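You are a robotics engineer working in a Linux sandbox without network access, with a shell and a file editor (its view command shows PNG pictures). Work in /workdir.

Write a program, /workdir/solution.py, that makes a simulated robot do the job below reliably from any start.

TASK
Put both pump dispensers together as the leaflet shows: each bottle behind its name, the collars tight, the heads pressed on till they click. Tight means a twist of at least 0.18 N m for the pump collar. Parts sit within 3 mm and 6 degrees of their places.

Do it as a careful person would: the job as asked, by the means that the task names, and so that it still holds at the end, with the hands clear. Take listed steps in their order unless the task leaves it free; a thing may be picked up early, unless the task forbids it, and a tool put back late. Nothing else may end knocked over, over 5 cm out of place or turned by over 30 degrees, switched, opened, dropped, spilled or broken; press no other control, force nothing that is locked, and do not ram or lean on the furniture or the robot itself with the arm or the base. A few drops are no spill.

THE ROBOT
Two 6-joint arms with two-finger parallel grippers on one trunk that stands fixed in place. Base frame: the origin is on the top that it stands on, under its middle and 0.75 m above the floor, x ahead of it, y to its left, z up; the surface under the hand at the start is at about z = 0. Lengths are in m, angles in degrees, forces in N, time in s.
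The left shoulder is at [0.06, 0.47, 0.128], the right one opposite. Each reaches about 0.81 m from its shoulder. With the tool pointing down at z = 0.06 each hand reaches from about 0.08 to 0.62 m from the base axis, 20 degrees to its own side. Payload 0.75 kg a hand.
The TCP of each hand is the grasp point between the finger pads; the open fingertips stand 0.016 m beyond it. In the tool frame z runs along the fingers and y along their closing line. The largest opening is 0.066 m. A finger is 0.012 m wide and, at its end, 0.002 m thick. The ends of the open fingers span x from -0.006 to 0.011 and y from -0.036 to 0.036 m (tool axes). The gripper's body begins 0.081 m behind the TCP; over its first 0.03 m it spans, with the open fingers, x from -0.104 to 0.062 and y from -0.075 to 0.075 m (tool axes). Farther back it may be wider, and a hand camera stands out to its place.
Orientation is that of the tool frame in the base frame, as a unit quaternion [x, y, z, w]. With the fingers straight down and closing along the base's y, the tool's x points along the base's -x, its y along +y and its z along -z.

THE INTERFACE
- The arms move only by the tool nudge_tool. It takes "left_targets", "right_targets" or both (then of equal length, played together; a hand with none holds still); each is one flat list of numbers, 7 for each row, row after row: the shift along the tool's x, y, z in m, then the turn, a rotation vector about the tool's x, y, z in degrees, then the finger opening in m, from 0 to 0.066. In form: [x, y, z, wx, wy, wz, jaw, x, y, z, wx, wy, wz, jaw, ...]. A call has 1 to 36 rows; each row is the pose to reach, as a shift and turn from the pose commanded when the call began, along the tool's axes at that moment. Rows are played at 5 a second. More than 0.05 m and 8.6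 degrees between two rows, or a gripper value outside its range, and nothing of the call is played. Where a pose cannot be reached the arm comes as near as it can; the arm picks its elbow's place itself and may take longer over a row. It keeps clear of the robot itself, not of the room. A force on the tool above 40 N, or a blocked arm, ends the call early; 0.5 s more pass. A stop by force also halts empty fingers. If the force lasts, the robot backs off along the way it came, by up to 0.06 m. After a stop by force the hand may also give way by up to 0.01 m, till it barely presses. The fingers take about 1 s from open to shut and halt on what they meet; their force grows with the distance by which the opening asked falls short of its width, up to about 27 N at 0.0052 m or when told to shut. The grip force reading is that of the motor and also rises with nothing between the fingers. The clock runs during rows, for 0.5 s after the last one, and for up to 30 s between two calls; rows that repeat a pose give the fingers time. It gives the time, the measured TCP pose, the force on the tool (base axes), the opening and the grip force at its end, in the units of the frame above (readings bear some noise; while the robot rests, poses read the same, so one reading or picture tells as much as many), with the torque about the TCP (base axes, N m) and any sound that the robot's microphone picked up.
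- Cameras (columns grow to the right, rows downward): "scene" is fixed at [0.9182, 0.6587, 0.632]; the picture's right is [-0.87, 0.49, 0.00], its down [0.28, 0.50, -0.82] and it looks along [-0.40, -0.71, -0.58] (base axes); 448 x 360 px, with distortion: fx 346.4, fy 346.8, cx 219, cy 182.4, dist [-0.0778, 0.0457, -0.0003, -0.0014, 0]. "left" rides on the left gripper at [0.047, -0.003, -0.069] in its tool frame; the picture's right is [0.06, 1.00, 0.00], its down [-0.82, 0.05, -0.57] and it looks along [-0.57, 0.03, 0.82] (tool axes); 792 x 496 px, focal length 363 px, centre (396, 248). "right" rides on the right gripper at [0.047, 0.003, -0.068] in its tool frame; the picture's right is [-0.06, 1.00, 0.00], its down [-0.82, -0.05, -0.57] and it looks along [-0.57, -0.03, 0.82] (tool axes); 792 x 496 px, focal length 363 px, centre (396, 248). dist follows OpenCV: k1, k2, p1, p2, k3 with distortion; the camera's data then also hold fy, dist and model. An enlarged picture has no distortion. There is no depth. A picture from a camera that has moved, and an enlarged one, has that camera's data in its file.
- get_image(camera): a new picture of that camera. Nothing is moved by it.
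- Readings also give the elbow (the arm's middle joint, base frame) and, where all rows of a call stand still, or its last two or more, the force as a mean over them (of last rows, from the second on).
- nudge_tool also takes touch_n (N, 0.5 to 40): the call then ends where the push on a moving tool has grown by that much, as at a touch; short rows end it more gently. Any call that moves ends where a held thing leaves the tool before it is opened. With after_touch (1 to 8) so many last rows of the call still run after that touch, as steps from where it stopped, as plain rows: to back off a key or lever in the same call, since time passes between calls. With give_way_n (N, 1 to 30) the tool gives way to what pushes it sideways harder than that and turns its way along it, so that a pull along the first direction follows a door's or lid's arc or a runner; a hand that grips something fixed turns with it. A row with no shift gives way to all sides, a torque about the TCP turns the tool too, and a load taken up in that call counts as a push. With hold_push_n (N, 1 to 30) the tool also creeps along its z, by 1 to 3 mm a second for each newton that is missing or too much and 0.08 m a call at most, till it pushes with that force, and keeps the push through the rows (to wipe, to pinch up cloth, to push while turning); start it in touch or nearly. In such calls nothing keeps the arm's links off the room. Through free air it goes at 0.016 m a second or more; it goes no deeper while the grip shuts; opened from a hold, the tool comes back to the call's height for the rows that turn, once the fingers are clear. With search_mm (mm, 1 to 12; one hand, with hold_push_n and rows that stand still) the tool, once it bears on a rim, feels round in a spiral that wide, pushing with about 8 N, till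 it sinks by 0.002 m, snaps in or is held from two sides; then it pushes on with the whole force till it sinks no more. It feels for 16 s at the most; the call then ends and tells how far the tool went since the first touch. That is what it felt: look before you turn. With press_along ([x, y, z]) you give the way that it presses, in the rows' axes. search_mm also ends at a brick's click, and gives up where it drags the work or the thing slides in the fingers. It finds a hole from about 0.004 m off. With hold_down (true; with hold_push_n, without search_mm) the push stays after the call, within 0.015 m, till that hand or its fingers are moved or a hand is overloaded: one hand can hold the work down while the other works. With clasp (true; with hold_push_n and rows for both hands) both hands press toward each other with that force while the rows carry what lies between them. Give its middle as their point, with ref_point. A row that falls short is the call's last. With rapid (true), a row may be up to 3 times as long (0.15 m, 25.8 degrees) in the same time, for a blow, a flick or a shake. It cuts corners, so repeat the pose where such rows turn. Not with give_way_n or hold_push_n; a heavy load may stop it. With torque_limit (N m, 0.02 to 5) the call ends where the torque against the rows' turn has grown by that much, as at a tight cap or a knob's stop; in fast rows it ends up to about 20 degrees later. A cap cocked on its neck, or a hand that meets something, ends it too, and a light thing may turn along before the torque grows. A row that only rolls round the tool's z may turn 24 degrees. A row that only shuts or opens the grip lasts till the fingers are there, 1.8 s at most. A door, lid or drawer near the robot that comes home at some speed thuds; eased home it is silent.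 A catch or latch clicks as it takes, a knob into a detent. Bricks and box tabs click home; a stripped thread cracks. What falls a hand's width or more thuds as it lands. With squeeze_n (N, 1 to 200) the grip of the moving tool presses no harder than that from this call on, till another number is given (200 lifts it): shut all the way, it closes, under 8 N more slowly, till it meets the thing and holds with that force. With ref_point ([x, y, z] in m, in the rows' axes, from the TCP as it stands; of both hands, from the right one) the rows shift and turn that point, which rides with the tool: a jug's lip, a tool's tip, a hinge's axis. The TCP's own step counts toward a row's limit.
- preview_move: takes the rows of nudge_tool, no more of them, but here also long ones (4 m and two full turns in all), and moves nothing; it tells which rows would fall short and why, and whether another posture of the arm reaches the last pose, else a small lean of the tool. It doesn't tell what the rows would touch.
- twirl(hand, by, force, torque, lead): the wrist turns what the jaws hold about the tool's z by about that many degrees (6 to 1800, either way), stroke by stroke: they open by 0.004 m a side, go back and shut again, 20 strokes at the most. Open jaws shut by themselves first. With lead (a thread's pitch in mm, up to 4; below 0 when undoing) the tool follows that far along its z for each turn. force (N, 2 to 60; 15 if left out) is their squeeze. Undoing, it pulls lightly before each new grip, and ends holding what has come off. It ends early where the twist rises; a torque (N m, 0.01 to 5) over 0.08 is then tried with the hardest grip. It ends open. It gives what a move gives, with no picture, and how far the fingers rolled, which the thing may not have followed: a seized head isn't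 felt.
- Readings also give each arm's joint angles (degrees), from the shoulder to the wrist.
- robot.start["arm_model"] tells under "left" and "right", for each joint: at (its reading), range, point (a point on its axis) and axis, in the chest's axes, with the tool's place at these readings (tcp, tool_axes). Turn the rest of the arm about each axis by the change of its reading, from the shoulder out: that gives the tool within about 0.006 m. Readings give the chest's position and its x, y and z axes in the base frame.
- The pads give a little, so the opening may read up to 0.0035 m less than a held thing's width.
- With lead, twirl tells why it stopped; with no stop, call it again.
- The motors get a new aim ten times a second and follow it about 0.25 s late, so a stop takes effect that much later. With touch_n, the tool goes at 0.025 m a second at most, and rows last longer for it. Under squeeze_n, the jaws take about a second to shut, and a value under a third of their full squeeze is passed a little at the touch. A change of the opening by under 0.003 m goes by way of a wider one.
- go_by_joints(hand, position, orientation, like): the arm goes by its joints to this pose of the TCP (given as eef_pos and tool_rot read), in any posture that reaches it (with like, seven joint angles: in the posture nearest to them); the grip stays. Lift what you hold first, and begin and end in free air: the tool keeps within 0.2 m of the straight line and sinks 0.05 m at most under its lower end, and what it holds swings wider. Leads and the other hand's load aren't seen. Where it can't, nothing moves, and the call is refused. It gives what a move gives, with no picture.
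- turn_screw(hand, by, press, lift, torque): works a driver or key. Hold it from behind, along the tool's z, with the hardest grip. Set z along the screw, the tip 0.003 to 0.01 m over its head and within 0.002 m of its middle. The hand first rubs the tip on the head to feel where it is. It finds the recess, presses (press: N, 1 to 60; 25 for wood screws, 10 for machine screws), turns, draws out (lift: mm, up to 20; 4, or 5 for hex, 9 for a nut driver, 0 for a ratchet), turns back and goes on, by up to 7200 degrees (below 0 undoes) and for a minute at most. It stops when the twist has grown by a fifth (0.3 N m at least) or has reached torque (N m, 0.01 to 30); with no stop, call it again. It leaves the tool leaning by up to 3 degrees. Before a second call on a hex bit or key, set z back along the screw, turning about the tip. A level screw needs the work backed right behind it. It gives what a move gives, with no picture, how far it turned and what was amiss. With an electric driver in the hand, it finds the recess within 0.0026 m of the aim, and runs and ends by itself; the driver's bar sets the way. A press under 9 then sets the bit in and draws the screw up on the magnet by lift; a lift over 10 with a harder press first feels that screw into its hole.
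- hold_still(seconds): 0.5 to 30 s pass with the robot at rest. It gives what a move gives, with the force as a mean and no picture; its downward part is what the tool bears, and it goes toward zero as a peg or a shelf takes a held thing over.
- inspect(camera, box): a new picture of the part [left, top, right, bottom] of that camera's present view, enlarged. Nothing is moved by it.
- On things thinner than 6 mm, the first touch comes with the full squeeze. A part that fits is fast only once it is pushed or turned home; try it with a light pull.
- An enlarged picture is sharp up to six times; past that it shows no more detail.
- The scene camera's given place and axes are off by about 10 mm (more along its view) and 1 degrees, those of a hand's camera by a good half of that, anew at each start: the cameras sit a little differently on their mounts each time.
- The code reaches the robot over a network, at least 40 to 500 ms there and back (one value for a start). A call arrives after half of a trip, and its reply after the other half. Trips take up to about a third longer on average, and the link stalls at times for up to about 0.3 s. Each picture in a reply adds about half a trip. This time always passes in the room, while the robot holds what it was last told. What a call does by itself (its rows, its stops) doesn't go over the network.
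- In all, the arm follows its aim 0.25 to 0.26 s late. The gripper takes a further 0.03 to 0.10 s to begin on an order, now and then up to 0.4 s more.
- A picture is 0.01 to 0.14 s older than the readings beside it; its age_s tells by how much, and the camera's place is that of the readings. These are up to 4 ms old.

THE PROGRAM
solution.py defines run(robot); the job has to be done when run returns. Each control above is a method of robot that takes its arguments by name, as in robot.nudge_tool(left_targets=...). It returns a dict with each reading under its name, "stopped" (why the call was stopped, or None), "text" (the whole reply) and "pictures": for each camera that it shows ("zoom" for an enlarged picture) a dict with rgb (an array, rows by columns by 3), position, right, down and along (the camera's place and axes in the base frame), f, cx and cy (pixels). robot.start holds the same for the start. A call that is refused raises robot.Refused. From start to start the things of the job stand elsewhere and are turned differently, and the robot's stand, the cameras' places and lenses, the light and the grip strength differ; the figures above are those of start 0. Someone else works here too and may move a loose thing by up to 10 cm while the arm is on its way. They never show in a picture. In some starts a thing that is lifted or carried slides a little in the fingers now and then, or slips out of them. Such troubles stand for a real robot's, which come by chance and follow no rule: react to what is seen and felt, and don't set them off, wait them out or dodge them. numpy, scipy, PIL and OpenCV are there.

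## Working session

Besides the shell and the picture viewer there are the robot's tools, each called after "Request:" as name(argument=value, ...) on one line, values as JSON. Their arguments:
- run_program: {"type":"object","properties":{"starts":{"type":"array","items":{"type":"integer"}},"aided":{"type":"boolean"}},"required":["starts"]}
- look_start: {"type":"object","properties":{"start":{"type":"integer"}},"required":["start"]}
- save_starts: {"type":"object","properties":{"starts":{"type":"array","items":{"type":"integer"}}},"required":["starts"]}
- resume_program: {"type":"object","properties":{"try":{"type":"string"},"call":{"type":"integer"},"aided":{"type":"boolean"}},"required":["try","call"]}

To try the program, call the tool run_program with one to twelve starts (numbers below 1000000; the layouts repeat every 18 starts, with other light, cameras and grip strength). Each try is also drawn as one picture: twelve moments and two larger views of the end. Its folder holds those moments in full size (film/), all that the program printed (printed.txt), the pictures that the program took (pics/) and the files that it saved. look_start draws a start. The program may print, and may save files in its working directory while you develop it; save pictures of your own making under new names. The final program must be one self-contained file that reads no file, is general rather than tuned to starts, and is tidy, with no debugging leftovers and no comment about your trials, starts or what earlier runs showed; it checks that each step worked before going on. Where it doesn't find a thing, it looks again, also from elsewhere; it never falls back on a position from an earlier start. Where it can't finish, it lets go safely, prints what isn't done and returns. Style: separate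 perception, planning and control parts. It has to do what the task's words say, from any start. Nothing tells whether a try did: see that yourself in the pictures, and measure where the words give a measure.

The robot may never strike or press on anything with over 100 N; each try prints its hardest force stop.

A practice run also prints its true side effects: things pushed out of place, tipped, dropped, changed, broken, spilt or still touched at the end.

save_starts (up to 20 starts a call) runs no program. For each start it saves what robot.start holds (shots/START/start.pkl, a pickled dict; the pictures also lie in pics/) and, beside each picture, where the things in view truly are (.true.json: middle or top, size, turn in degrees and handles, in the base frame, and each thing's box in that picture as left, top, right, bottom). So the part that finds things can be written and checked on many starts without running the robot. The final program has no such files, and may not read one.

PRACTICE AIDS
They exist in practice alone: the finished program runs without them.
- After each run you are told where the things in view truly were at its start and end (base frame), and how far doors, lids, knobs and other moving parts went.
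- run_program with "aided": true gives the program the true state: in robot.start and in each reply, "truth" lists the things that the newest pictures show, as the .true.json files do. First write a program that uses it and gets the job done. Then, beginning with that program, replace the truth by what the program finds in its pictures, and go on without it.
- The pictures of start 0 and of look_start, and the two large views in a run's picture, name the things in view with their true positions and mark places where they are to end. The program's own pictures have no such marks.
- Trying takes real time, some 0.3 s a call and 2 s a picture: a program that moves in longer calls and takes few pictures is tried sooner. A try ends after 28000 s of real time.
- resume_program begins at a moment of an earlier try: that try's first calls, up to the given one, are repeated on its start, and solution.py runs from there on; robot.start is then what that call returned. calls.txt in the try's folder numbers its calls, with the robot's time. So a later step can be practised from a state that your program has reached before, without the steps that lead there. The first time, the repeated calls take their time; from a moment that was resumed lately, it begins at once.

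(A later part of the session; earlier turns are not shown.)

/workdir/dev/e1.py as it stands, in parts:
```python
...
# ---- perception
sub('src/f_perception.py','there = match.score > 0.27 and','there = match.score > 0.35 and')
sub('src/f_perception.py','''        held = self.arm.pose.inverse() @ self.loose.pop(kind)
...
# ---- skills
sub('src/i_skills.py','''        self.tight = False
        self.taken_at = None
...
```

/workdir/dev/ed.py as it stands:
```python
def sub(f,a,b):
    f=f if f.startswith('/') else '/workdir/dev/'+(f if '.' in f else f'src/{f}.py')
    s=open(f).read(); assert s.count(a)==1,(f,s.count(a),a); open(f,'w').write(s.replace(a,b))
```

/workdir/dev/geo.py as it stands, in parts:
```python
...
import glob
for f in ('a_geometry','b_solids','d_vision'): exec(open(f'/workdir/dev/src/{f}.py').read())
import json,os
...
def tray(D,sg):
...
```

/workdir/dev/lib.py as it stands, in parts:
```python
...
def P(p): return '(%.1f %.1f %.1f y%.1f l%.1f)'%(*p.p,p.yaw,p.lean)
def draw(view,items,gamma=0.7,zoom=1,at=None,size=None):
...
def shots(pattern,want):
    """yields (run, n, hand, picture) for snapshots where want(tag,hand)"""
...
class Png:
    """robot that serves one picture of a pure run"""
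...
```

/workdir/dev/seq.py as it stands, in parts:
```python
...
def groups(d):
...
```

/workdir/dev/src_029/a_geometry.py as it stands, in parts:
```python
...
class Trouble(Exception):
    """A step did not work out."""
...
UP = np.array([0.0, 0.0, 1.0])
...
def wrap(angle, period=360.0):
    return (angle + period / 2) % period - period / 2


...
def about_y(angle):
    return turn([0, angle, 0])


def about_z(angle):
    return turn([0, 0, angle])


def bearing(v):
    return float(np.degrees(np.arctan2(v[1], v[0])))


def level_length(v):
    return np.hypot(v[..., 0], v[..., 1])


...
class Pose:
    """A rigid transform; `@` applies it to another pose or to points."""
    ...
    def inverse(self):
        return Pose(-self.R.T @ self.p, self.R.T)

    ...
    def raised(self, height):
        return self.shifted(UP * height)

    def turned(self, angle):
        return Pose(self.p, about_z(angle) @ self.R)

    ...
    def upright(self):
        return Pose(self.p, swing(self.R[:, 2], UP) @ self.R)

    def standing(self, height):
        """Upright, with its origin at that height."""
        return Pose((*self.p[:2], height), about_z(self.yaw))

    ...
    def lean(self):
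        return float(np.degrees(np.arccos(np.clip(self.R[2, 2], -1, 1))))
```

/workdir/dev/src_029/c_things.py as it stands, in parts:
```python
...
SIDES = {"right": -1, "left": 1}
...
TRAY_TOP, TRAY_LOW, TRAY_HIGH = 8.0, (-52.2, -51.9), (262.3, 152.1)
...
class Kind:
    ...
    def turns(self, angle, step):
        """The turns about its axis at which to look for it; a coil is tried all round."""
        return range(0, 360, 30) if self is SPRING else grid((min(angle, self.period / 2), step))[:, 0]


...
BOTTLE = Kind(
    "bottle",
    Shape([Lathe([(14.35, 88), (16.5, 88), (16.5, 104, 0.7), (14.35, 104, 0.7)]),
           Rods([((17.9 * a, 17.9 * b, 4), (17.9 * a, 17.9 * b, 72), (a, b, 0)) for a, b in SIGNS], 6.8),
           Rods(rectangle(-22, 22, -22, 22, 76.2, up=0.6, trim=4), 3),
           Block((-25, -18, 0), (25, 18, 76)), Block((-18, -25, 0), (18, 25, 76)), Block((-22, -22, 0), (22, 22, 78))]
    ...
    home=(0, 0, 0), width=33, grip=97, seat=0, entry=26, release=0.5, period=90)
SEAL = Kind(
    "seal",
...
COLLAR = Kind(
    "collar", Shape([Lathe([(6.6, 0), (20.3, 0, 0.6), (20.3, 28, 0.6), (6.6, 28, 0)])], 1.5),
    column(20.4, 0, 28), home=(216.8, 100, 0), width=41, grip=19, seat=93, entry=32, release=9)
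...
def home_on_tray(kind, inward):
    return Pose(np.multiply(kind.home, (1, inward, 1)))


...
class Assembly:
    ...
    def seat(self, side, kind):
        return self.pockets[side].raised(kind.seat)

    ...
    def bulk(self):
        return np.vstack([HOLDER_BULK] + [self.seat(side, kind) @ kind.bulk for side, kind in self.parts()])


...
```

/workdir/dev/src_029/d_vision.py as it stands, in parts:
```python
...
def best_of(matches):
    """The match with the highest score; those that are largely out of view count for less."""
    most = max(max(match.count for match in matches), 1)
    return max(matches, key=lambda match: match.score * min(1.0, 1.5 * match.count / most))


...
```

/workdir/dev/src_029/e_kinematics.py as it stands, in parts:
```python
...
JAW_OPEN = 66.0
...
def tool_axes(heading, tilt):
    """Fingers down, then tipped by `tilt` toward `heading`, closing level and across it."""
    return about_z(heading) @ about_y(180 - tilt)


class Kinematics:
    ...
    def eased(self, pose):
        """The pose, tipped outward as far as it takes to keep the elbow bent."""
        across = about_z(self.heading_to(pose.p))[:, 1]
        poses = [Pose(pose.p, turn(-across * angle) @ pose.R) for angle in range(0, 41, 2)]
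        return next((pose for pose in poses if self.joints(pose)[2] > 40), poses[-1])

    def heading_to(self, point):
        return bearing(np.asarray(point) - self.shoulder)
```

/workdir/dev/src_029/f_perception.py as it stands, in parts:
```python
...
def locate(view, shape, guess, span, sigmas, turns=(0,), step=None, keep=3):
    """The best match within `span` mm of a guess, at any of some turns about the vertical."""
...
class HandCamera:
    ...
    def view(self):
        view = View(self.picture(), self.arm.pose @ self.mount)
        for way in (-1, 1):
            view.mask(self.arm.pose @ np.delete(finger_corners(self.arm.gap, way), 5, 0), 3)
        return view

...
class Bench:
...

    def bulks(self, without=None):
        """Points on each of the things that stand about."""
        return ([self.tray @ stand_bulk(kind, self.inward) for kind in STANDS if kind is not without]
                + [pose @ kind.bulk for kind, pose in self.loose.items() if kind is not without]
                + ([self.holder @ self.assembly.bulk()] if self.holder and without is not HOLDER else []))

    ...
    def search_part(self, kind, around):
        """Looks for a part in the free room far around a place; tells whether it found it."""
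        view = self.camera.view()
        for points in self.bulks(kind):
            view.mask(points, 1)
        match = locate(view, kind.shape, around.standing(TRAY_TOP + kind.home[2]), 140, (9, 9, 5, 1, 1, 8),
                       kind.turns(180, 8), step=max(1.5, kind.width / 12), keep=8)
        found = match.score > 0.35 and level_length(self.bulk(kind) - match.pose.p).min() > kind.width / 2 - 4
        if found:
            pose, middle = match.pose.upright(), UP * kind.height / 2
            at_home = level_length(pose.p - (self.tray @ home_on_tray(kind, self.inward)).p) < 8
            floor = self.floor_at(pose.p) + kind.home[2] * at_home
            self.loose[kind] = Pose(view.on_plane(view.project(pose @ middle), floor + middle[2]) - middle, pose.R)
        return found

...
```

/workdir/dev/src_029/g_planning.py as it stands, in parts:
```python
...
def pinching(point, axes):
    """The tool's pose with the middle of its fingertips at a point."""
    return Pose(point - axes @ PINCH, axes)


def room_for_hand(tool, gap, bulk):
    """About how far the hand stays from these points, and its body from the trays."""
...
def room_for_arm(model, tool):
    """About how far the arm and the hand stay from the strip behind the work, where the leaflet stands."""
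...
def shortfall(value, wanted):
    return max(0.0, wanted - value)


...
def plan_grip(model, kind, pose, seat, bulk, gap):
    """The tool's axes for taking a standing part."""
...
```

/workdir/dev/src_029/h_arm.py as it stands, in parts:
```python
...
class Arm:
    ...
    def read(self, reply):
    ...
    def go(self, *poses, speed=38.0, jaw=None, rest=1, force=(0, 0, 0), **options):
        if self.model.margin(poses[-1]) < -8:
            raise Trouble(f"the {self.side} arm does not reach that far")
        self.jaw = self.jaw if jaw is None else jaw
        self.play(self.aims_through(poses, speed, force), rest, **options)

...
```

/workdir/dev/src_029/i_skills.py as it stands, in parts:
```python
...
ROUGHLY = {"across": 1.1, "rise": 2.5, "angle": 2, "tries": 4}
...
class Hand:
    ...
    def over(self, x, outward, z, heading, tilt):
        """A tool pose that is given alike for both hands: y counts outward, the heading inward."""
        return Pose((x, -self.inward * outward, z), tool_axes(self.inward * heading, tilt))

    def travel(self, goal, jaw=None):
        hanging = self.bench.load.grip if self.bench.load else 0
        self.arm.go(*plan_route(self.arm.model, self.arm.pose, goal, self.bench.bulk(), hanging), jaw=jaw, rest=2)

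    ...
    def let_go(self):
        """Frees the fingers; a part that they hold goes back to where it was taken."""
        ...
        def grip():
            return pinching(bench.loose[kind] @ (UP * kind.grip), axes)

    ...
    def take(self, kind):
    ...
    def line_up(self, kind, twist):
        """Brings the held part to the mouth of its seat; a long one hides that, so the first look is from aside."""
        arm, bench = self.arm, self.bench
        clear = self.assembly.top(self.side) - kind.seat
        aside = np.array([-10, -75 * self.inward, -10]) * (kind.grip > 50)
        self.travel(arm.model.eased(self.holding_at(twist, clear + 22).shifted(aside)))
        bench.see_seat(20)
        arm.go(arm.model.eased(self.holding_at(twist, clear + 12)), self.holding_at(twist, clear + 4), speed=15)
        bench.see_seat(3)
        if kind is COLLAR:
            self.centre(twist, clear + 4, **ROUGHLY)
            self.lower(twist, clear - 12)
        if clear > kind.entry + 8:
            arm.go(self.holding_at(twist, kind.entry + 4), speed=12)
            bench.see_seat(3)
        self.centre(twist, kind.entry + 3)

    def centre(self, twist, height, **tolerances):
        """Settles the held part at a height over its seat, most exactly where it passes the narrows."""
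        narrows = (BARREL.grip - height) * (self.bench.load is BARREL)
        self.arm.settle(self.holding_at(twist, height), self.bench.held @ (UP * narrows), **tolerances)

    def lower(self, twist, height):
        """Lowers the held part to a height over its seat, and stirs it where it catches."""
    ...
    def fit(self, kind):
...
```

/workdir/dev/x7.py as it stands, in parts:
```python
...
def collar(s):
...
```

View /tmp/a.png

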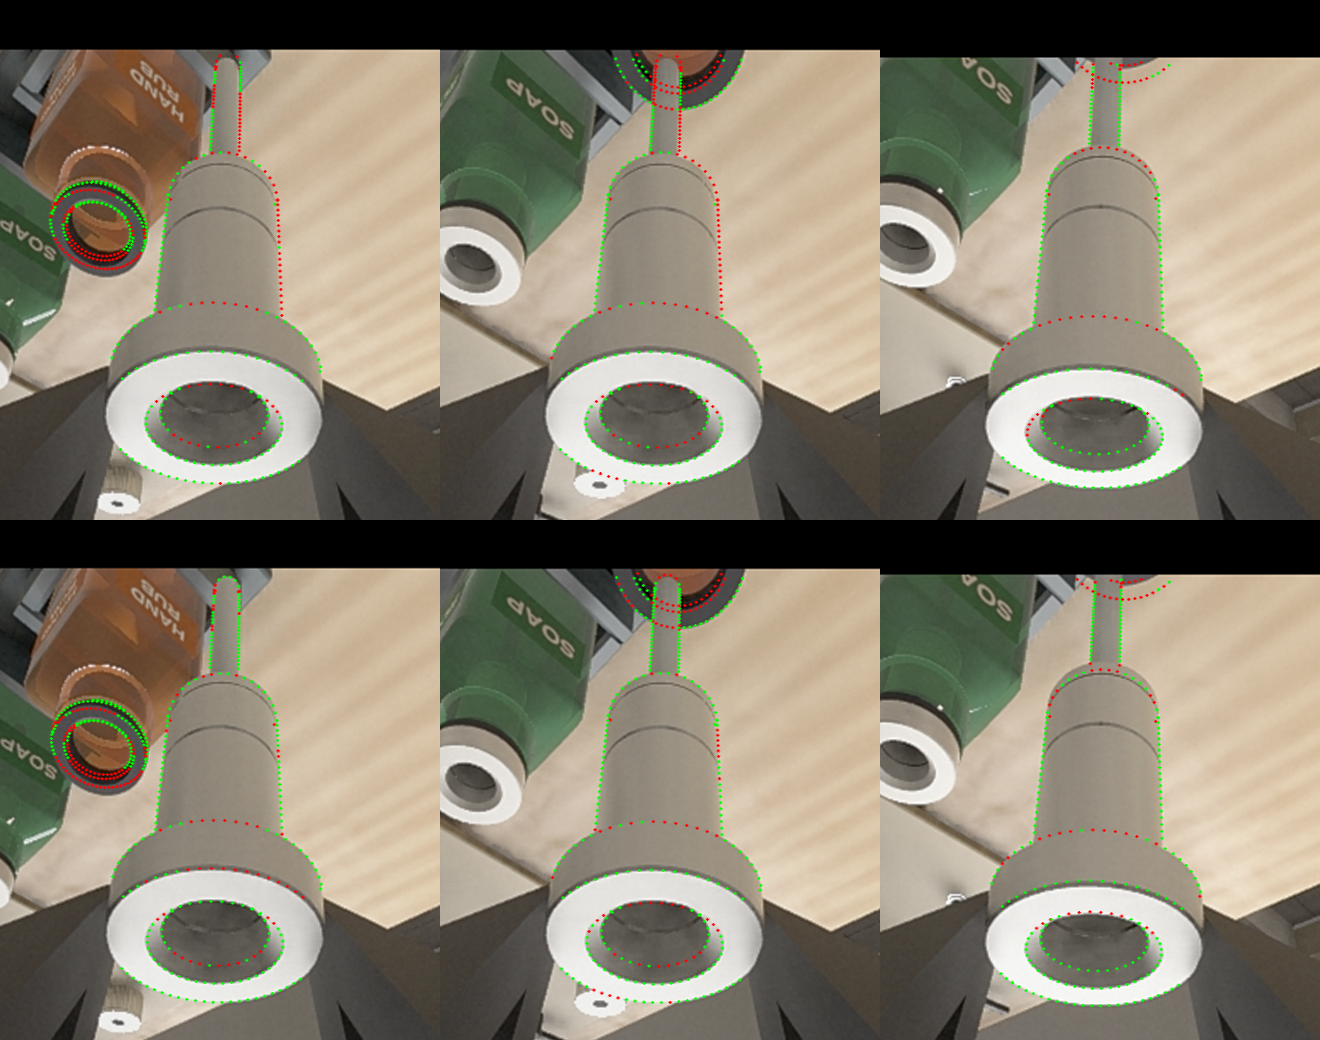

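```bash
cd /workdir/dev; cat src/e_kinematics.py; cat ed.py; cat wrap.py | head -80; cat mock.py | head -120
```

```text
# --------------------------------------------------------------------------
# Kinematics
# --------------------------------------------------------------------------

ELBOW = np.array([59.55, 0.0, 300.0])
FOREARM, HAND = 300.0, 199.8
JOINT_LOW = np.array([-170, -95, 24, -150, -100, -168])
JOINT_HIGH = np.array([170, 68, 170, 150, 122, 168])
JAW_OPEN = 66.0
PINCH = np.array([3.0, 0.0, 13.0])


def tool_axes(heading, tilt):
    """Fingers down, then tipped by `tilt` toward `heading`, closing level and across it."""
    return about_z(heading) @ about_y(180 - tilt)


class Kinematics:
    """One arm's geometry. `errors` holds the offsets of its six joints, a step of its tool and a rise of its base."""

    def __init__(self, side, errors=np.zeros(13)):
        self.side, self.errors = side, errors
        self.shoulder = np.array([60.0, 470.0 * SIDES[side], 128.0 + errors[12]])
        self.flange = Pose().stepped(errors[6:12])

    def chain(self, joints):
        """The tool's pose, and a point on each joint's axis with that axis."""
        q = joints + self.errors[:6]
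        upper = about_z(q[0]) @ about_y(q[1])
        fore = upper @ about_y(q[2]) @ about_z(q[3])
        hand = fore @ about_y(q[4]) @ about_z(q[5])
        elbow = self.shoulder + upper @ ELBOW
        wrist = elbow + FOREARM * fore[:, 2]
        return (Pose(wrist + HAND * hand[:, 2], hand) @ self.flange,
                np.array([self.shoulder, self.shoulder, elbow, wrist, wrist, wrist]),
                np.array([UP, upper[:, 1], upper[:, 1], fore[:, 2], fore[:, 1], hand[:, 2]]))

    def pose(self, joints):
        return self.chain(joints)[0]

    def jacobian(self, joints, point=(0, 0, 0)):
        """How a point of the tool shifts, and the tool turns, for a degree of each joint."""
        tool, points, axes = self.chain(joints)
        return np.vstack([np.radians(np.cross(axes, tool @ point - points)).T, axes.T])

    def joints(self, pose):
        pose = pose @ self.flange.inverse()
        wrist = pose.p - HAND * pose.R[:, 2] - self.shoulder
        span, upper, bend = np.linalg.norm(wrist), np.linalg.norm(ELBOW), np.arctan2(ELBOW[0], ELBOW[2])
        lift = np.arccos(np.clip((span ** 2 + upper ** 2 - FOREARM ** 2) / (2 * upper * span), -1, 1))
        fold = np.arccos(np.clip((span ** 2 - upper ** 2 - FOREARM ** 2) / (2 * upper * FOREARM), -1, 1))
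        arm = np.degrees([np.arctan2(wrist[1], wrist[0]), np.arccos(wrist[2] / span) - lift - bend, fold + bend])
        rest = (about_z(arm[0]) @ about_y(arm[1] + arm[2])).T @ pose.R
        hand = np.arctan2([rest[1, 2], np.hypot(*rest[:2, 2]), rest[2, 1]], [rest[0, 2], rest[2, 2], -rest[2, 0]])
        return np.concatenate([arm, np.degrees(hand)]) - self.errors[:6]

    def margin(self, pose):
        """Degrees left before a joint's limit or a straight wrist; below zero if out of reach."""
        q = self.joints(pose)
        return min((q - JOINT_LOW).min(), (JOINT_HIGH - q).min(), q[4] - 10)

    def eased(self, pose):
        """The pose, tipped outward as far as it takes to keep the elbow bent."""
        across = about_z(self.heading_to(pose.p))[:, 1]
        poses = [Pose(pose.p, turn(-across * angle) @ pose.R) for angle in range(0, 41, 2)]
        return next((pose for pose in poses if self.joints(pose)[2] > 40), poses[-1])

    def heading_to(self, point):
        return bearing(np.asarray(point) - self.shoulder)


def sub(f,a,b):
    f=f if f.startswith('/') else '/workdir/dev/'+(f if '.' in f else f'src/{f}.py')
    s=open(f).read(); assert s.count(a)==1,(f,s.count(a),a); open(f,'w').write(s.replace(a,b))

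# ---- development wrapper ----
import pickle, time, traceback
np.set_printoptions(precision=2, suppress=True, linewidth=220)
_f=open('log.txt','w')
def log(*a): print('%4d %5.0f'%(REC.n,REC.clock),*a,file=_f,flush=True)
class Rec:
    def __init__(s,robot):
        global REC; REC=s
        s.robot=robot; s.start=robot.start; s.Refused=robot.Refused; s.f=open('rec.pkl','wb'); s.n=0; s.tag=''; s.clock=0; s.truth=robot.start.get('truth',[])
        s.put('start',{},robot.start)
    def put(s,name,kw,r):
        r2={k:v for k,v in r.items() if k!='pictures'}
        r2['pictures']={k:{a:b for a,b in v.items() if a!='rgb'} for k,v in r.get('pictures',{}).items()} if name in('start','get_image','inspect') else {}
        if name not in('start','get_image','inspect'): r2.pop('truth',None)
        pickle.dump((s.n,s.tag,name,kw,r2),s.f); s.f.flush(); s.n+=1; s.clock=r.get('clock',s.clock)
        if 'clock' in r: s.last=r
        if name in('get_image','inspect'): s.truth=r.get('truth',[])
        elif name!='start':
            x=[l for l in r['text'].split('\n') if l and not l.startswith(('left_','right_','chest','clock','stops so far')) and 'joints allow' not in l]
            if x or r['stopped']: log('   >>',x,r['stopped'])
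    def __getattr__(s,name):
        def f(**kw):
            r=getattr(s.robot,name)(**kw); s.put(name,kw,r); return r
        return f
main=run
def run(robot):
    robot=Rec(robot)
    try: main(robot)
    except BaseException: log(traceback.format_exc()); print(traceback.format_exc()[-150:])
    log('cpu',time.process_time())
def draw(view,items,gamma=0.7):
    im=np.uint8(255*(view.rgb[...,::-1]/255)**gamma).copy()
    for shape,pose in items:
        _,px,n=view.outline(shape,pose)
        if len(px)==0: continue
        off,cl=view.edges_near(px,n,2)
        for (x,y),o,c in zip(px,off,cl): cv2.circle(im,(int(x*16),int(y*16)),12,(0,255,0) if c>0.3 and abs(o)<1 else (0,0,255),-1,cv2.LINE_AA,4)
    return im
def P(p): return '(%.1f %.1f %.1f y%.1f l%.1f)'%(*p.p,p.yaw,p.lean)
def truth(name,near):
    T=[t for t in REC.truth if name in t['name'] and 'board' not in t['name']]
    if not T: return '-'
    t=min(T,key=lambda t:np.hypot(*(np.array(t['centre'][:2])*1000-near[:2])))
    return 'TRUE(%d %d z%d..%d y%d l%d)'%(*np.rint(np.array(t['centre'][:2])*1000),*np.rint(np.array(t['foot_top_z'])*1000),t['yaw']-90,t['tilt'])
def spy(cls,name,fmt):
    f=getattr(cls,name) if cls else globals()[name]
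    def g(*a,**k):
        t=time.process_time(); r=f(*a,**k); t=time.process_time()-t; x=fmt(r,*a,**k)
        if x: log(name,x,'%.1fs'%t if t>0.5 else '')
        return r
    setattr(cls,name,g) if cls else globals().__setitem__(name,g)
# smoke test: kinematic robot, stale pictures, matches echo their guess
import os,sys,pickle
os.environ['OMP_NUM_THREADS']=os.environ['OPENBLAS_NUM_THREADS']='1'
os.makedirs('/tmp/mock',exist_ok=True); os.chdir('/tmp/mock')
exec(compile(open('/workdir/solution.py').read(),'/workdir/solution.py','exec'))
_refine=refine
def refine(sights,pose,prior,anchor=None,reaches=()):
    m=_refine(sights,pose,prior,anchor,(2,)); return Match(anchor or pose,0.9,200,stiffness([.3]*6))
_loc=locate
def locate(view,shape,guess,span,sigmas,turns=(0,),**k):
    if span==60: guess=Pose((float(os.environ.get("X",450)),-10,0),about_z(10))
    return Match(guess,0.9,200,stiffness([.3]*6))
likely_poses=lambda view,shape,poses,*a:[poses[len(poses)//2]]
_sh=Bench.see_head; _K=[0]
def sh(s): _K[0]+=1; return _sh(s)*0+np.array([3,0,0,0,6,0])*(_K[0]%2)*(_K[0]<10)
Bench.see_head=sh
class Mock:
    class Refused(Exception): pass
    def __init__(s,n):
        s.start=pickle.load(open(f'/workdir/shots/{n}/start.pkl','rb')); s.A={h:Arm(s,h) for h in SIDES}; s.q={h:a.joints for h,a in s.A.items()}; s.cmd={}; s.gap={h:.066 for h in SIDES}; s.t=0
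        s.m={h:a.pose.inverse()@eye_of(s.start['pictures'][h]) for h,a in s.A.items()}
    def to(s,h,p):
        a=s.A[h]; c=a.nominal.joints(p); assert np.linalg.norm(a.nominal.pose(c).p-p.p)<.1,'unreachable'
        s.q[h]=np.clip(s.q[h],c+a.lag(c,1),c+a.lag(c,-1))
    def reply(s):
        r=dict(s.start,pictures={},text='',stopped=None,clock=s.t)
        for h,q in s.q.items():
            p=s.A[h].nominal.pose(q); m=-SIDES[h]
            r.update({h+'_eef_pos':p.p/1000,h+'_tool_rot':Rotation.from_matrix(p.R).as_quat(),h+'_joint angles':np.insert(q*[m,1,1,m,1,m],2,0),h+'_finger_gap':s.gap[h]})
        return r
    def go_by_joints(s,hand,position,orientation):
        s.cmd[hand]=Pose(np.array(position)*1000,Rotation.from_quat(orientation).as_matrix()); s.to(hand,s.cmd[hand]); return s.reply()
    def nudge_tool(s,**kw):
        for h in SIDES:
            if h+'_targets' in kw:
                if h not in s.cmd: a=JOBS[-1].hands[h].arm; s.cmd[h]=a.nominal.pose(a.aim)
                rows=np.reshape(kw[h+'_targets'],(-1,7)); assert 0<len(rows)<=36; c=s.cmd[h]; s.t+=len(rows)*.2+.6
                for x in rows:
                    p=c@Pose(x[:3]*1000,turn(x[3:6])); d=p.step_from(s.cmd[h]); assert np.linalg.norm(d[:3])<50 and np.linalg.norm(d[3:])<8.6 and 0<=x[6]<=.066,d
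                    s.cmd[h]=p; s.to(h,p); s.gap[h]=x[6]
                f=sys._getframe()
                while f and 'kind' not in f.f_locals and 'handle' not in f.f_locals and f.f_code.co_name not in('lever_barrel','turn_spring','stand_head'): f=f.f_back
                if x[6]==0: s.gap[h]=((f.f_locals.get('handle') or f.f_locals.get('kind',PISTON if f.f_code.co_name=='lever_barrel' else HEAD)).width-1 if f else 6)/1000
        if 'torque_limit' in kw:
            s.k=getattr(s,'k',0)+1
            if s.k%3!=1: return dict(s.reply(),stopped='torque',text='the commanded pose is now')
        if any(f.name=='press_on' for f in traceback.extract_stack()): return dict(s.reply(),text='heard: snap')
        return s.reply()
    def hold_still(s,seconds): return s.reply()
    def get_image(s,camera):
        p=s.start['pictures'][camera]
        if camera!='scene': e=s.A[camera].nominal.pose(s.q[camera])@s.m[camera]; p=dict(p,position=e.p/1000,right=e.R[:,0],down=e.R[:,1],along=e.R[:,2])
        return dict(pictures={camera:p},text='',stopped=None)
    def inspect(s,camera,box): return dict(pictures={'zoom':s.get_image(camera)['pictures'][camera]},text='',stopped=None)
run(Mock(int(sys.argv[1]) if sys.argv[1:] else 3)); print(''.join(open('log.txt').readlines()[-12:]))
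```

```bash
cd /workdir/dev
python3 - <<'E'
from ed import sub
sub('i_skills','''        if kind is COLLAR:
            self.centre(twist, clear + 4, **ROUGHLY)
            self.lower(twist, clear - 12)
        if clear > kind.entry + 8:
''','''        if clear > kind.entry + 8:
            self.centre(twist, clear + 4, **ROUGHLY)
            self.lower(twist, clear - 12)
''')
sub('c_things','''SEAL = Kind(''','''BOTTLE_ON_SIDE = Pose((-52, 0, 25), about_y(90))
SEAL = Kind(''')
sub('a_geometry','''        return float(np.degrees(np.arccos(np.clip(self.R[2, 2], -1, 1))))
''','''        return float(np.degrees(np.arccos(np.clip(self.R[2, 2], -1, 1))))

    @property
    def lying(self):
        return abs(self.lean - 90) < 45
''')
sub('f_perception','''        match = locate(view, kind.shape, around.standing(TRAY_TOP + kind.home[2]), 140, (9, 9, 5, 1, 1, 8),
                       kind.turns(180, 8), step=max(1.5, kind.width / 12), keep=8)
        found = match.score > 0.35 and level_length(self.bulk(kind) - match.pose.p).min() > kind.width / 2 - 4
        if found:
            pose, middle = match.pose.upright(), UP * kind.height / 2
            at_home = level_length(pose.p - (self.tray @ home_on_tray(kind, self.inward)).p) < 8
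''','''        guess, step = around.standing(TRAY_TOP + kind.home[2]), max(1.5, kind.width / 12)
        match = locate(view, kind.shape, guess, 140, (9, 9, 5, 1, 1, 8), kind.turns(180, 8), step, keep=8)
        if kind is BOTTLE:
            fallen = locate(view, kind.shape, guess @ BOTTLE_ON_SIDE, 200, (9, 9, 5, 3, 3, 8), range(0, 360, 6), 4, 8)
            if fallen.score > 0.35 and best_of([match, fallen]) is fallen:
                self.loose[kind] = fallen.pose
                return True
        found = match.score > 0.35 and level_length(self.bulk(kind) - match.pose.p).min() > kind.width / 2 - 4
        if found:
            pose, middle = match.pose.upright(), UP * kind.height / 2
            at_home = level_length(pose.p - self.home(kind).p) < 8
''')
sub('f_perception','''    def bulks(self''','''    def home(self, kind):
        return self.tray @ home_on_tray(kind, self.inward)

    def bulks(self''')
E
cat > /tmp/b4.py <<'E'
from lib import *
import time
d,n,h,p=list(shots('031_start140',lambda t,h:'see_held' in t and h.bench.load is BOTTLE and h.side=='left'))[0]
sys.argv=['x','030']; P_=P; exec(open('seq.py').read().split("if len(sys.argv)")[0]); P=P_
F=[f.split('/')[-1][:-4] for f in groups('/workdir/runs/030_start140')[1][1][1]]; print(F)
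ims=[]; b=h.bench; h.arm.gap=66
_l=locate
import lib
def loc(*a,**k):
    t=time.time(); m=_l(*a,**k); print('   ',P(m.pose),m.pose.R[:,2],'%.2f'%m.score,m.count,'%.1fs'%(time.time()-t)); return m
lib.locate=loc
for f in F[3:9]:
    h.camera.robot=Png('030_start140',f); v=h.camera.view(); b.loose.pop(BOTTLE,None)
    r=b.search_part(BOTTLE,Pose((435,140,0))); print(f,r)
    ims.append(draw(v,[(BOTTLE.shape,b.loose[BOTTLE])] if r else []))
cv2.imwrite('/tmp/a.png',np.vstack([np.hstack(ims[i:i+2]) for i in (0,2,4)]))
E
python3 - < /tmp/b4.py
```

```text
['111_left', '113_left', '116_left', '126_left', '129_left', '131_left', '134_left', '136_left', '138_left', '141_left', '146_left', '149_left', '151_left', '154_left', '156_left', '158_left', '164_left', '166_left', '169_left', '171_left', '173_left', '176_left', '181_left', '184_left', '186_left', '188_left', '191_left', '193_left', '198_left', '201_left', '203_left', '205_left', '207_left', '210_left']
    (426.6 172.2 15.9 y4.1 l2.9) [-0.04 -0.03  1.  ] 0.23 282 1.4s
    (432.4 200.3 33.2 y-86.6 l96.4) [ 0.04 -0.99 -0.11] 0.71 191 1.7s
126_left True
    (408.9 76.5 7.7 y1.5 l2.1) [-0.02 -0.03  1.  ] 0.51 122 1.2s
    (432.0 200.4 34.5 y-87.5 l96.6) [ 0.04 -0.99 -0.11] 0.75 215 1.5s
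129_left True
    (429.5 178.4 -0.9 y-7.4 l0.9) [ 0.02 -0.    1.  ] 0.32 257 1.2s
    (432.9 199.6 30.7 y-87.9 l94.8) [ 0.04 -1.   -0.08] 0.73 195 1.5s
131_left True
    (432.9 179.6 0.6 y2.9 l3.1) [ 0.01 -0.05  1.  ] 0.35 283 1.3s
    (432.6 199.7 31.7 y-87.0 l95.8) [ 0.04 -0.99 -0.1 ] 0.78 200 1.6s
134_left True
    (421.0 170.7 15.4 y1.8 l2.2) [ 0.04 -0.    1.  ] 0.32 206 1.2s
    (433.2 199.3 30.7 y-86.1 l94.6) [ 0.04 -1.   -0.08] 0.75 196 1.5s
136_left True
    (418.1 187.7 11.9 y-3.1 l2.4) [-0.01 -0.04  1.  ] 0.31 274 1.2s
    (433.9 199.5 31.2 y-84.3 l96.4) [ 0.05 -0.99 -0.11] 0.71 183 1.5s
138_left True
```

View /tmp/a.png

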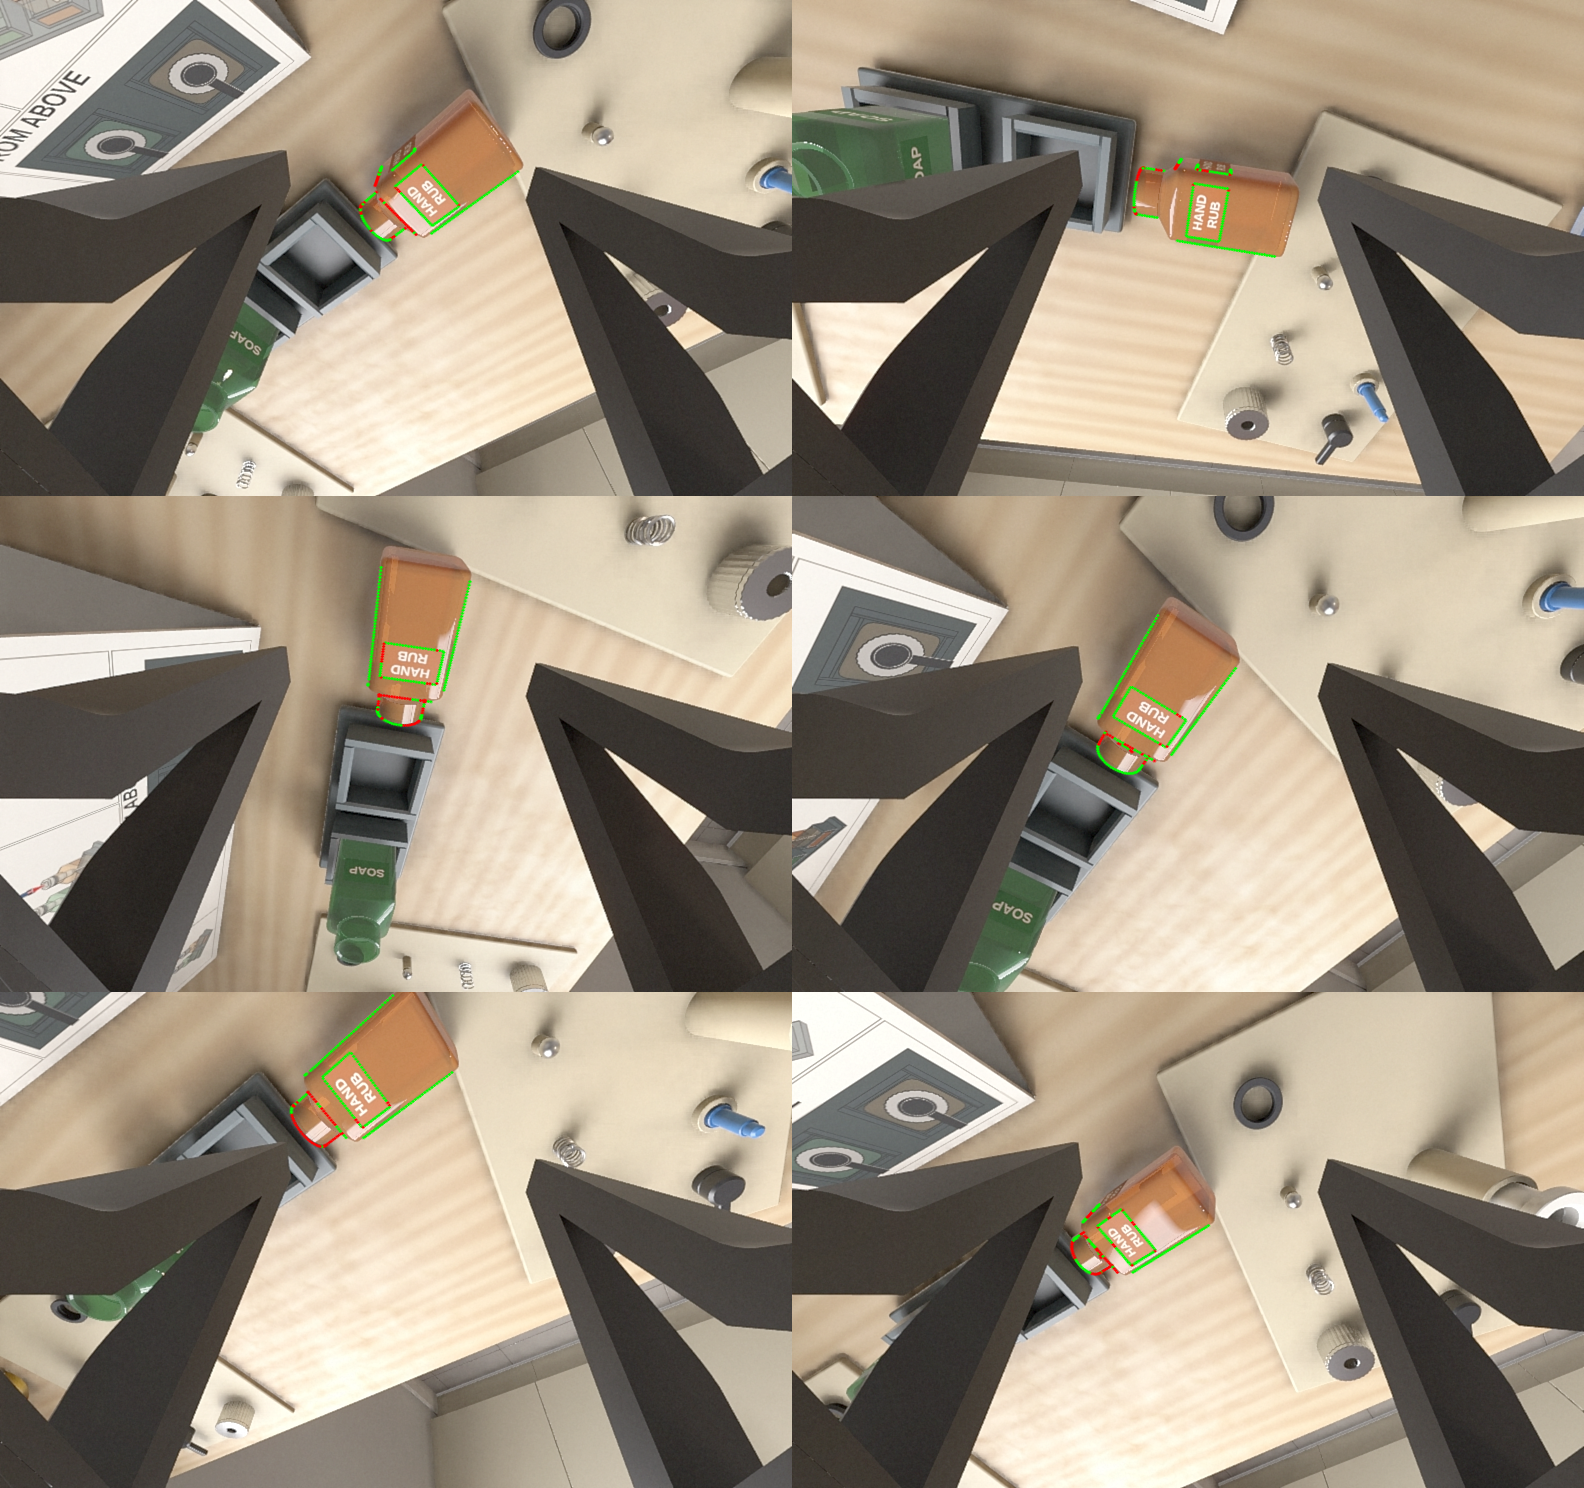

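```bash
cd /workdir/dev; python3 - <<'E'
from ed import sub
sub('g_planning','''    """About how far the arm and the hand stay from the strip behind the work, where the leaflet stands."""
''','''    """About how far the arm and the hand stay from the table's sides, and from the strip where the leaflet stands."""
''')
sub('g_planning','''        rooms.append(np.max([z - 265, 0.95 * (x - 345) + 0.32 * z, np.abs(y + 35) - 295], axis=0).min() - radius)
''','''        to_strip = np.max([z - 265, 0.95 * (x - 345) + 0.32 * z, np.abs(y + 35) - 295], axis=0)
        rooms.append(np.minimum(to_strip, 560 - np.abs(y)).min() - radius)
''')
sub('g_planning','''def clear_of(''','''def hindrance(model, tools, gap, bulk):
    """What speaks against these poses of the tool: joints near their limits, and little room."""
    room = min(min(room_for_hand(tool, gap, bulk), room_for_arm(model, tool)) for tool in tools)
    margin = min(map(model.margin, tools))
    return shortfall(margin, 25) + 9 * shortfall(margin, 5) + 4 * shortfall(room, 12)


def clear_of(''')
sub('g_planning','''        room = min(min(room_for_hand(tool, gap, bulk), room_for_arm(model, tool)) for tool in tools)
        margin, askew = min(map(model.margin, tools)), wrap(place.yaw + swerve - model.heading_to(place.p))
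        options.append((tilt / 2 + abs(swerve * lean) / 80 + abs(askew) / 7
                        + shortfall(margin, 25) + 9 * shortfall(margin, 5) + 4 * shortfall(room, 12), grip.R))
''','''        askew = abs(wrap(place.yaw + swerve - model.heading_to(place.p)))
        options.append((tilt / 2 + abs(swerve * lean) / 80 + askew / 7 + hindrance(model, tools, gap, bulk), grip.R))
''')
sub('g_planning','''def plan_twist(''','''def plan_standing(model, held, place, bulk):
    """What speaks against standing a part that is held so on a place, and its best pose there."""
    options = []
    for angle in range(0, 360, 15):
        tool = place.turned(angle) @ held.inverse()
        cost = hindrance(model, [tool, at_swing_height(tool)], JAW_OPEN, bulk)
        options.append((cost + np.abs(model.joints(tool)[[3, 5]]).sum() / 30, place.turned(angle)))
    return min(options, key=lambda option: option[0])


def plan_lying_grip(model, kind, pose, place, bulk, gap):
    """The tool's axes for taking a lying part so that it can be stood on a place."""
    options = []
    for tilt, way in itertools.product(range(0, 37, 12), (-1, 1)):
        tool = pinching(pose @ (UP * kind.grip), tool_axes(bearing(-way * pose.R[:, 2]), way * tilt))
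        cost = hindrance(model, [tool, tool.raised(40)], gap, bulk) - tilt / 6
        options.append((cost + plan_standing(model, tool.inverse() @ pose, place, bulk)[0], tool.R))
    return min(options, key=lambda option: option[0])[1]


def at_swing_height(tool):
    return tool.raised(SWING_HEIGHT - tool.p[2])


def plan_swing(model, start, goal):
    """Poses that lead from high over a start to high over a goal, turning the hand the way that its joints allow."""
    first, last = (model.eased(at_swing_height(tool)) for tool in (start, goal))
    postures = np.linspace(model.joints(first), model.joints(last), 9)
    return [model.eased(Pose(place, model.pose(joints).R))
            for place, joints in zip(np.linspace(first.p, last.p, 9), postures)]


def plan_twist(''')
sub('g_planning','''WORK_PLACE = Pose((445, -5, 0))
''','''WORK_PLACE = Pose((445, -5, 0))
SWING_HEIGHT = 245
''')
sub('i_skills','''        axes = plan_grip(arm.model, kind, bench.loose[kind], bench.seat(kind), bench.bulk(kind), gap)
''','''        plan, goal = (plan_lying_grip, bench.home(kind)) if bench.loose[kind].lying else (plan_grip, bench.seat(kind))
        axes = plan(arm.model, kind, bench.loose[kind], goal, bench.bulk(kind), gap)
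''')
sub('i_skills','''    # ---- putting it in
''','''    def stand_up(self, kind):
        """Stands a part that lies across the fingers on its place on the tray."""
        arm, bench = self.arm, self.bench
        self.taken_from = plan_standing(arm.model, bench.held, bench.home(kind), bench.bulk())[1]
        arm.go(*plan_swing(arm.model, arm.pose, self.taken_from @ bench.held.inverse()), speed=25)
        self.let_go()
        arm.go(arm.pose.raised(30), *plan_swing(arm.model, arm.pose, self.parking()))

    def take_upright(self, kind):
        """Gets a part into the fingers; a bottle that has fallen over is first stood up."""
        for _ in range(3):
            if not self.bench.load:
                self.take(kind)
            if kind is not BOTTLE or not self.bench.held.lying:
                return
            self.stand_up(kind)
        raise Trouble("the bottle does not stay standing")

    # ---- putting it in
''')
sub('i_skills','''    def park(self):
        self.travel(self.over(450, 290, 260 if self.bench.load else 200, 25, 12))
''','''    def parking(self):
        return self.over(450, 290, 260 if self.bench.load else 200, 25, 12)

    def park(self):
        self.travel(self.parking())
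''')
sub('i_skills','''            if not self.bench.load:
                self.take(kind)
            self.fit(kind)
''','''            self.take_upright(kind)
            self.fit(kind)
''')
E
cat > /tmp/b5.py <<'E'
from lib import *
import time
for side in ('left','right'):
    d,n,h,p=list(shots('031_start140',lambda t,h:'see_held' in t and h.bench.load is BOTTLE and h.side==side))[0]
    b=h.bench; m=h.arm.model; bulk=b.bulk(); s=SIDES[side]; print(side,P(b.home(BOTTLE)))
    for x,y,z in ((433,150,0),(420,290,8)):
        for a in range(-90,270,45):
            pose=Pose((x,s*y,z),about_z(s*a))@BOTTLE_ON_SIDE; t=time.time()
            ax=plan_lying_grip(m,BOTTLE,pose,b.home(BOTTLE),bulk,59); tool=pinching(pose@(UP*97),ax); held=tool.inverse()@pose
            c,st=plan_standing(m,held,b.home(BOTTLE),bulk); end=st@held.inverse()
            path=plan_swing(m,tool,end)+plan_swing(m,end,h.parking())
            print((x,y,a),'tilt %.0f'%(180-tool.lean),'h %.0f c %.0f'%(hindrance(m,[tool,tool.raised(40)],59,bulk),c),np.int32(m.joints(tool)[2:]),np.int32(m.joints(end)),'wrist',np.int32(end@(UP*-200)),'path margin %.0f room %.0f %.0f'%(min(map(m.margin,path)),min(room_for_arm(m,q) for q in path),min(room_for_hand(q,66,bulk) for q in path)))
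print(time.time()-t)
E
python3 - < /tmp/b5.py
```

```text
left (441.7 358.0 8.0 y-9.5 l0.0)
(433, 150, -90) tilt 0 h 4 c 73 [66  0 72 44] [  13   19  139 -110   81  159] wrist [317 531 107] path margin 20 room -8 65
(433, 150, -45) tilt 0 h 19 c 73 [60  0 75  3] [  13   19  139 -110   81  159] wrist [317 531 107] path margin 20 room -8 78
(433, 150, 0) tilt 12 h 5 c 9 [ 51  -6  89 144] [   5    7  148 -128   61  -19] wrist [280 490 146] path margin 16 room 23 78
(433, 150, 45) tilt 36 h 0 c 5 [ 67 -32  84 119] [  5   0 132 -76  45 -63] wrist [340 499 227] path margin 13 room 32 86
(433, 150, 90) tilt 36 h 0 c 5 [106 -47  46  98] [  5   0 132 -76  45 -63] wrist [340 499 227] path margin 41 room 32 100
(433, 150, 135) tilt 12 h 0 c 9 [103  -1  45   5] [   5    7  148 -128   61  -19] wrist [280 490 146] path margin 32 room 23 96
(433, 150, 180) tilt 12 h 61 c 9 [ 97  11  51 -54] [   5    7  148 -128   61  -19] wrist [280 490 146] path margin 32 room 23 96
(433, 150, 225) tilt 12 h 38 c 9 [  79   12   68 -101] [   5    7  148 -128   61  -19] wrist [280 490 146] path margin 16 room 23 82
(420, 290, -90) tilt 24 h 0 c 5 [  85   18   80 -136] [  9   4 136 -93  55 -43] wrist [327 517 188] path margin 8 room 16 99
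(420, 290, -45) tilt 24 h 6 c 8 [64  5 96 12] [  9   3 135 -92  54 134] wrist [329 515 194] path margin 5 room 18 98
(420, 290, 0) tilt 12 h 45 c 9 [ 82  -4  77 158] [   5    7  148 -128   61  -19] wrist [280 490 146] path margin 8 room 10 96
(420, 290, 45) tilt 12 h 54 c 9 [ 95 -11  67 122] [   5    7  148 -128   61  -19] wrist [280 490 146] path margin 20 room 8 94
(420, 290, 90) tilt 36 h 0 c 5 [116 -44  56 114] [  5   0 132 -76  45 -63] wrist [340 499 227] path margin 37 room 27 100
(420, 290, 135) tilt 12 h 0 c 9 [122  -6  41  27] [   5    7  148 -128   61  -19] wrist [280 490 146] path margin 32 room 17 96
(420, 290, 180) tilt 12 h 16 c 9 [121   9  42 -40] [   5    7  148 -128   61  -19] wrist [280 490 146] path margin 32 room 22 96
(420, 290, 225) tilt 12 h 25 c 9 [108  14  55 -92] [   5    7  148 -128   61  -19] wrist [280 490 146] path margin 31 room 23 96
right (451.1 -334.9 8.0 y-2.6 l0.0)
(433, 150, -90) tilt 0 h 45 c 24 [ 67   1  75 -44] [  -9   20  136  113   82 -158] wrist [ 336 -514  107] path margin 20 room 8 68
(433, 150, -45) tilt 0 h 57 c 24 [60  1 78 -3] [  -9   20  136  113   82 -158] wrist [ 336 -514  107] path margin 20 room 8 73
(433, 150, 0) tilt 0 h 8 c 24 [65  1 76 37] [  -9   20  136  113   82 -158] wrist [ 336 -514  107] path margin 17 room 8 63
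(433, 150, 45) tilt 12 h 5 c 5 [  75   13   74 -107] [ -8  13 136 106  69  30] wrist [ 338 -510  146] path margin 15 room 19 72
(433, 150, 90) tilt 36 h 0 c 4 [106  48  49 -98] [ -6  15 109  59  74  59] wrist [ 443 -508  227] path margin 31 room 22 101
(433, 150, 135) tilt 12 h 0 c 5 [103   2  47  -5] [ -8  13 136 106  69  30] wrist [ 338 -510  146] path margin 36 room 19 98
(433, 150, 180) tilt 12 h 61 c 5 [97 -9 54 54] [ -8  13 136 106  69  30] wrist [ 338 -510  146] path margin 30 room 19 93
(433, 150, 225) tilt 12 h 44 c 5 [ 79 -11  71 100] [ -8  13 136 106  69  30] wrist [ 338 -510  146] path margin 13 room 19 77
(420, 290, -90) tilt 12 h 0 c 5 [ 92  -8  72 130] [ -8  13 136 106  69  30] wrist [ 338 -510  146] path margin 14 room 19 98
(420, 290, -45) tilt 12 h 7 c 13 [ 78  -1  82 -13] [  -8   12  136  106   68 -147] wrist [ 339 -509  152] path margin 2 room 18 96
(420, 290, 0) tilt 12 h 21 c 5 [  82    6   80 -158] [ -8  13 136 106  69  30] wrist [ 338 -510  146] path margin 5 room 13 98
(420, 290, 45) tilt 12 h 10 c 5 [  95   12   70 -123] [ -8  13 136 106  69  30] wrist [ 338 -510  146] path margin 17 room 12 98
(420, 290, 90) tilt 36 h 0 c 4 [ 116   45   58 -114] [ -6  15 109  59  74  59] wrist [ 443 -508  227] path margin 31 room 22 101
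(420, 290, 135) tilt 12 h 37 c 5 [122   8  44 -27] [ -8  13 136 106  69  30] wrist [ 338 -510  146] path margin 36 room 15 98
(420, 290, 180) tilt 12 h 100 c 5 [121  -8  45  40] [ -8  13 136 106  69  30] wrist [ 338 -510  146] path margin 34 room 18 98
(420, 290, 225) tilt 12 h 37 c 5 [108 -12  58  91] [ -8  13 136 106  69  30] wrist [ 338 -510  146] path margin 26 room 19 98
0.2480323314666748
```

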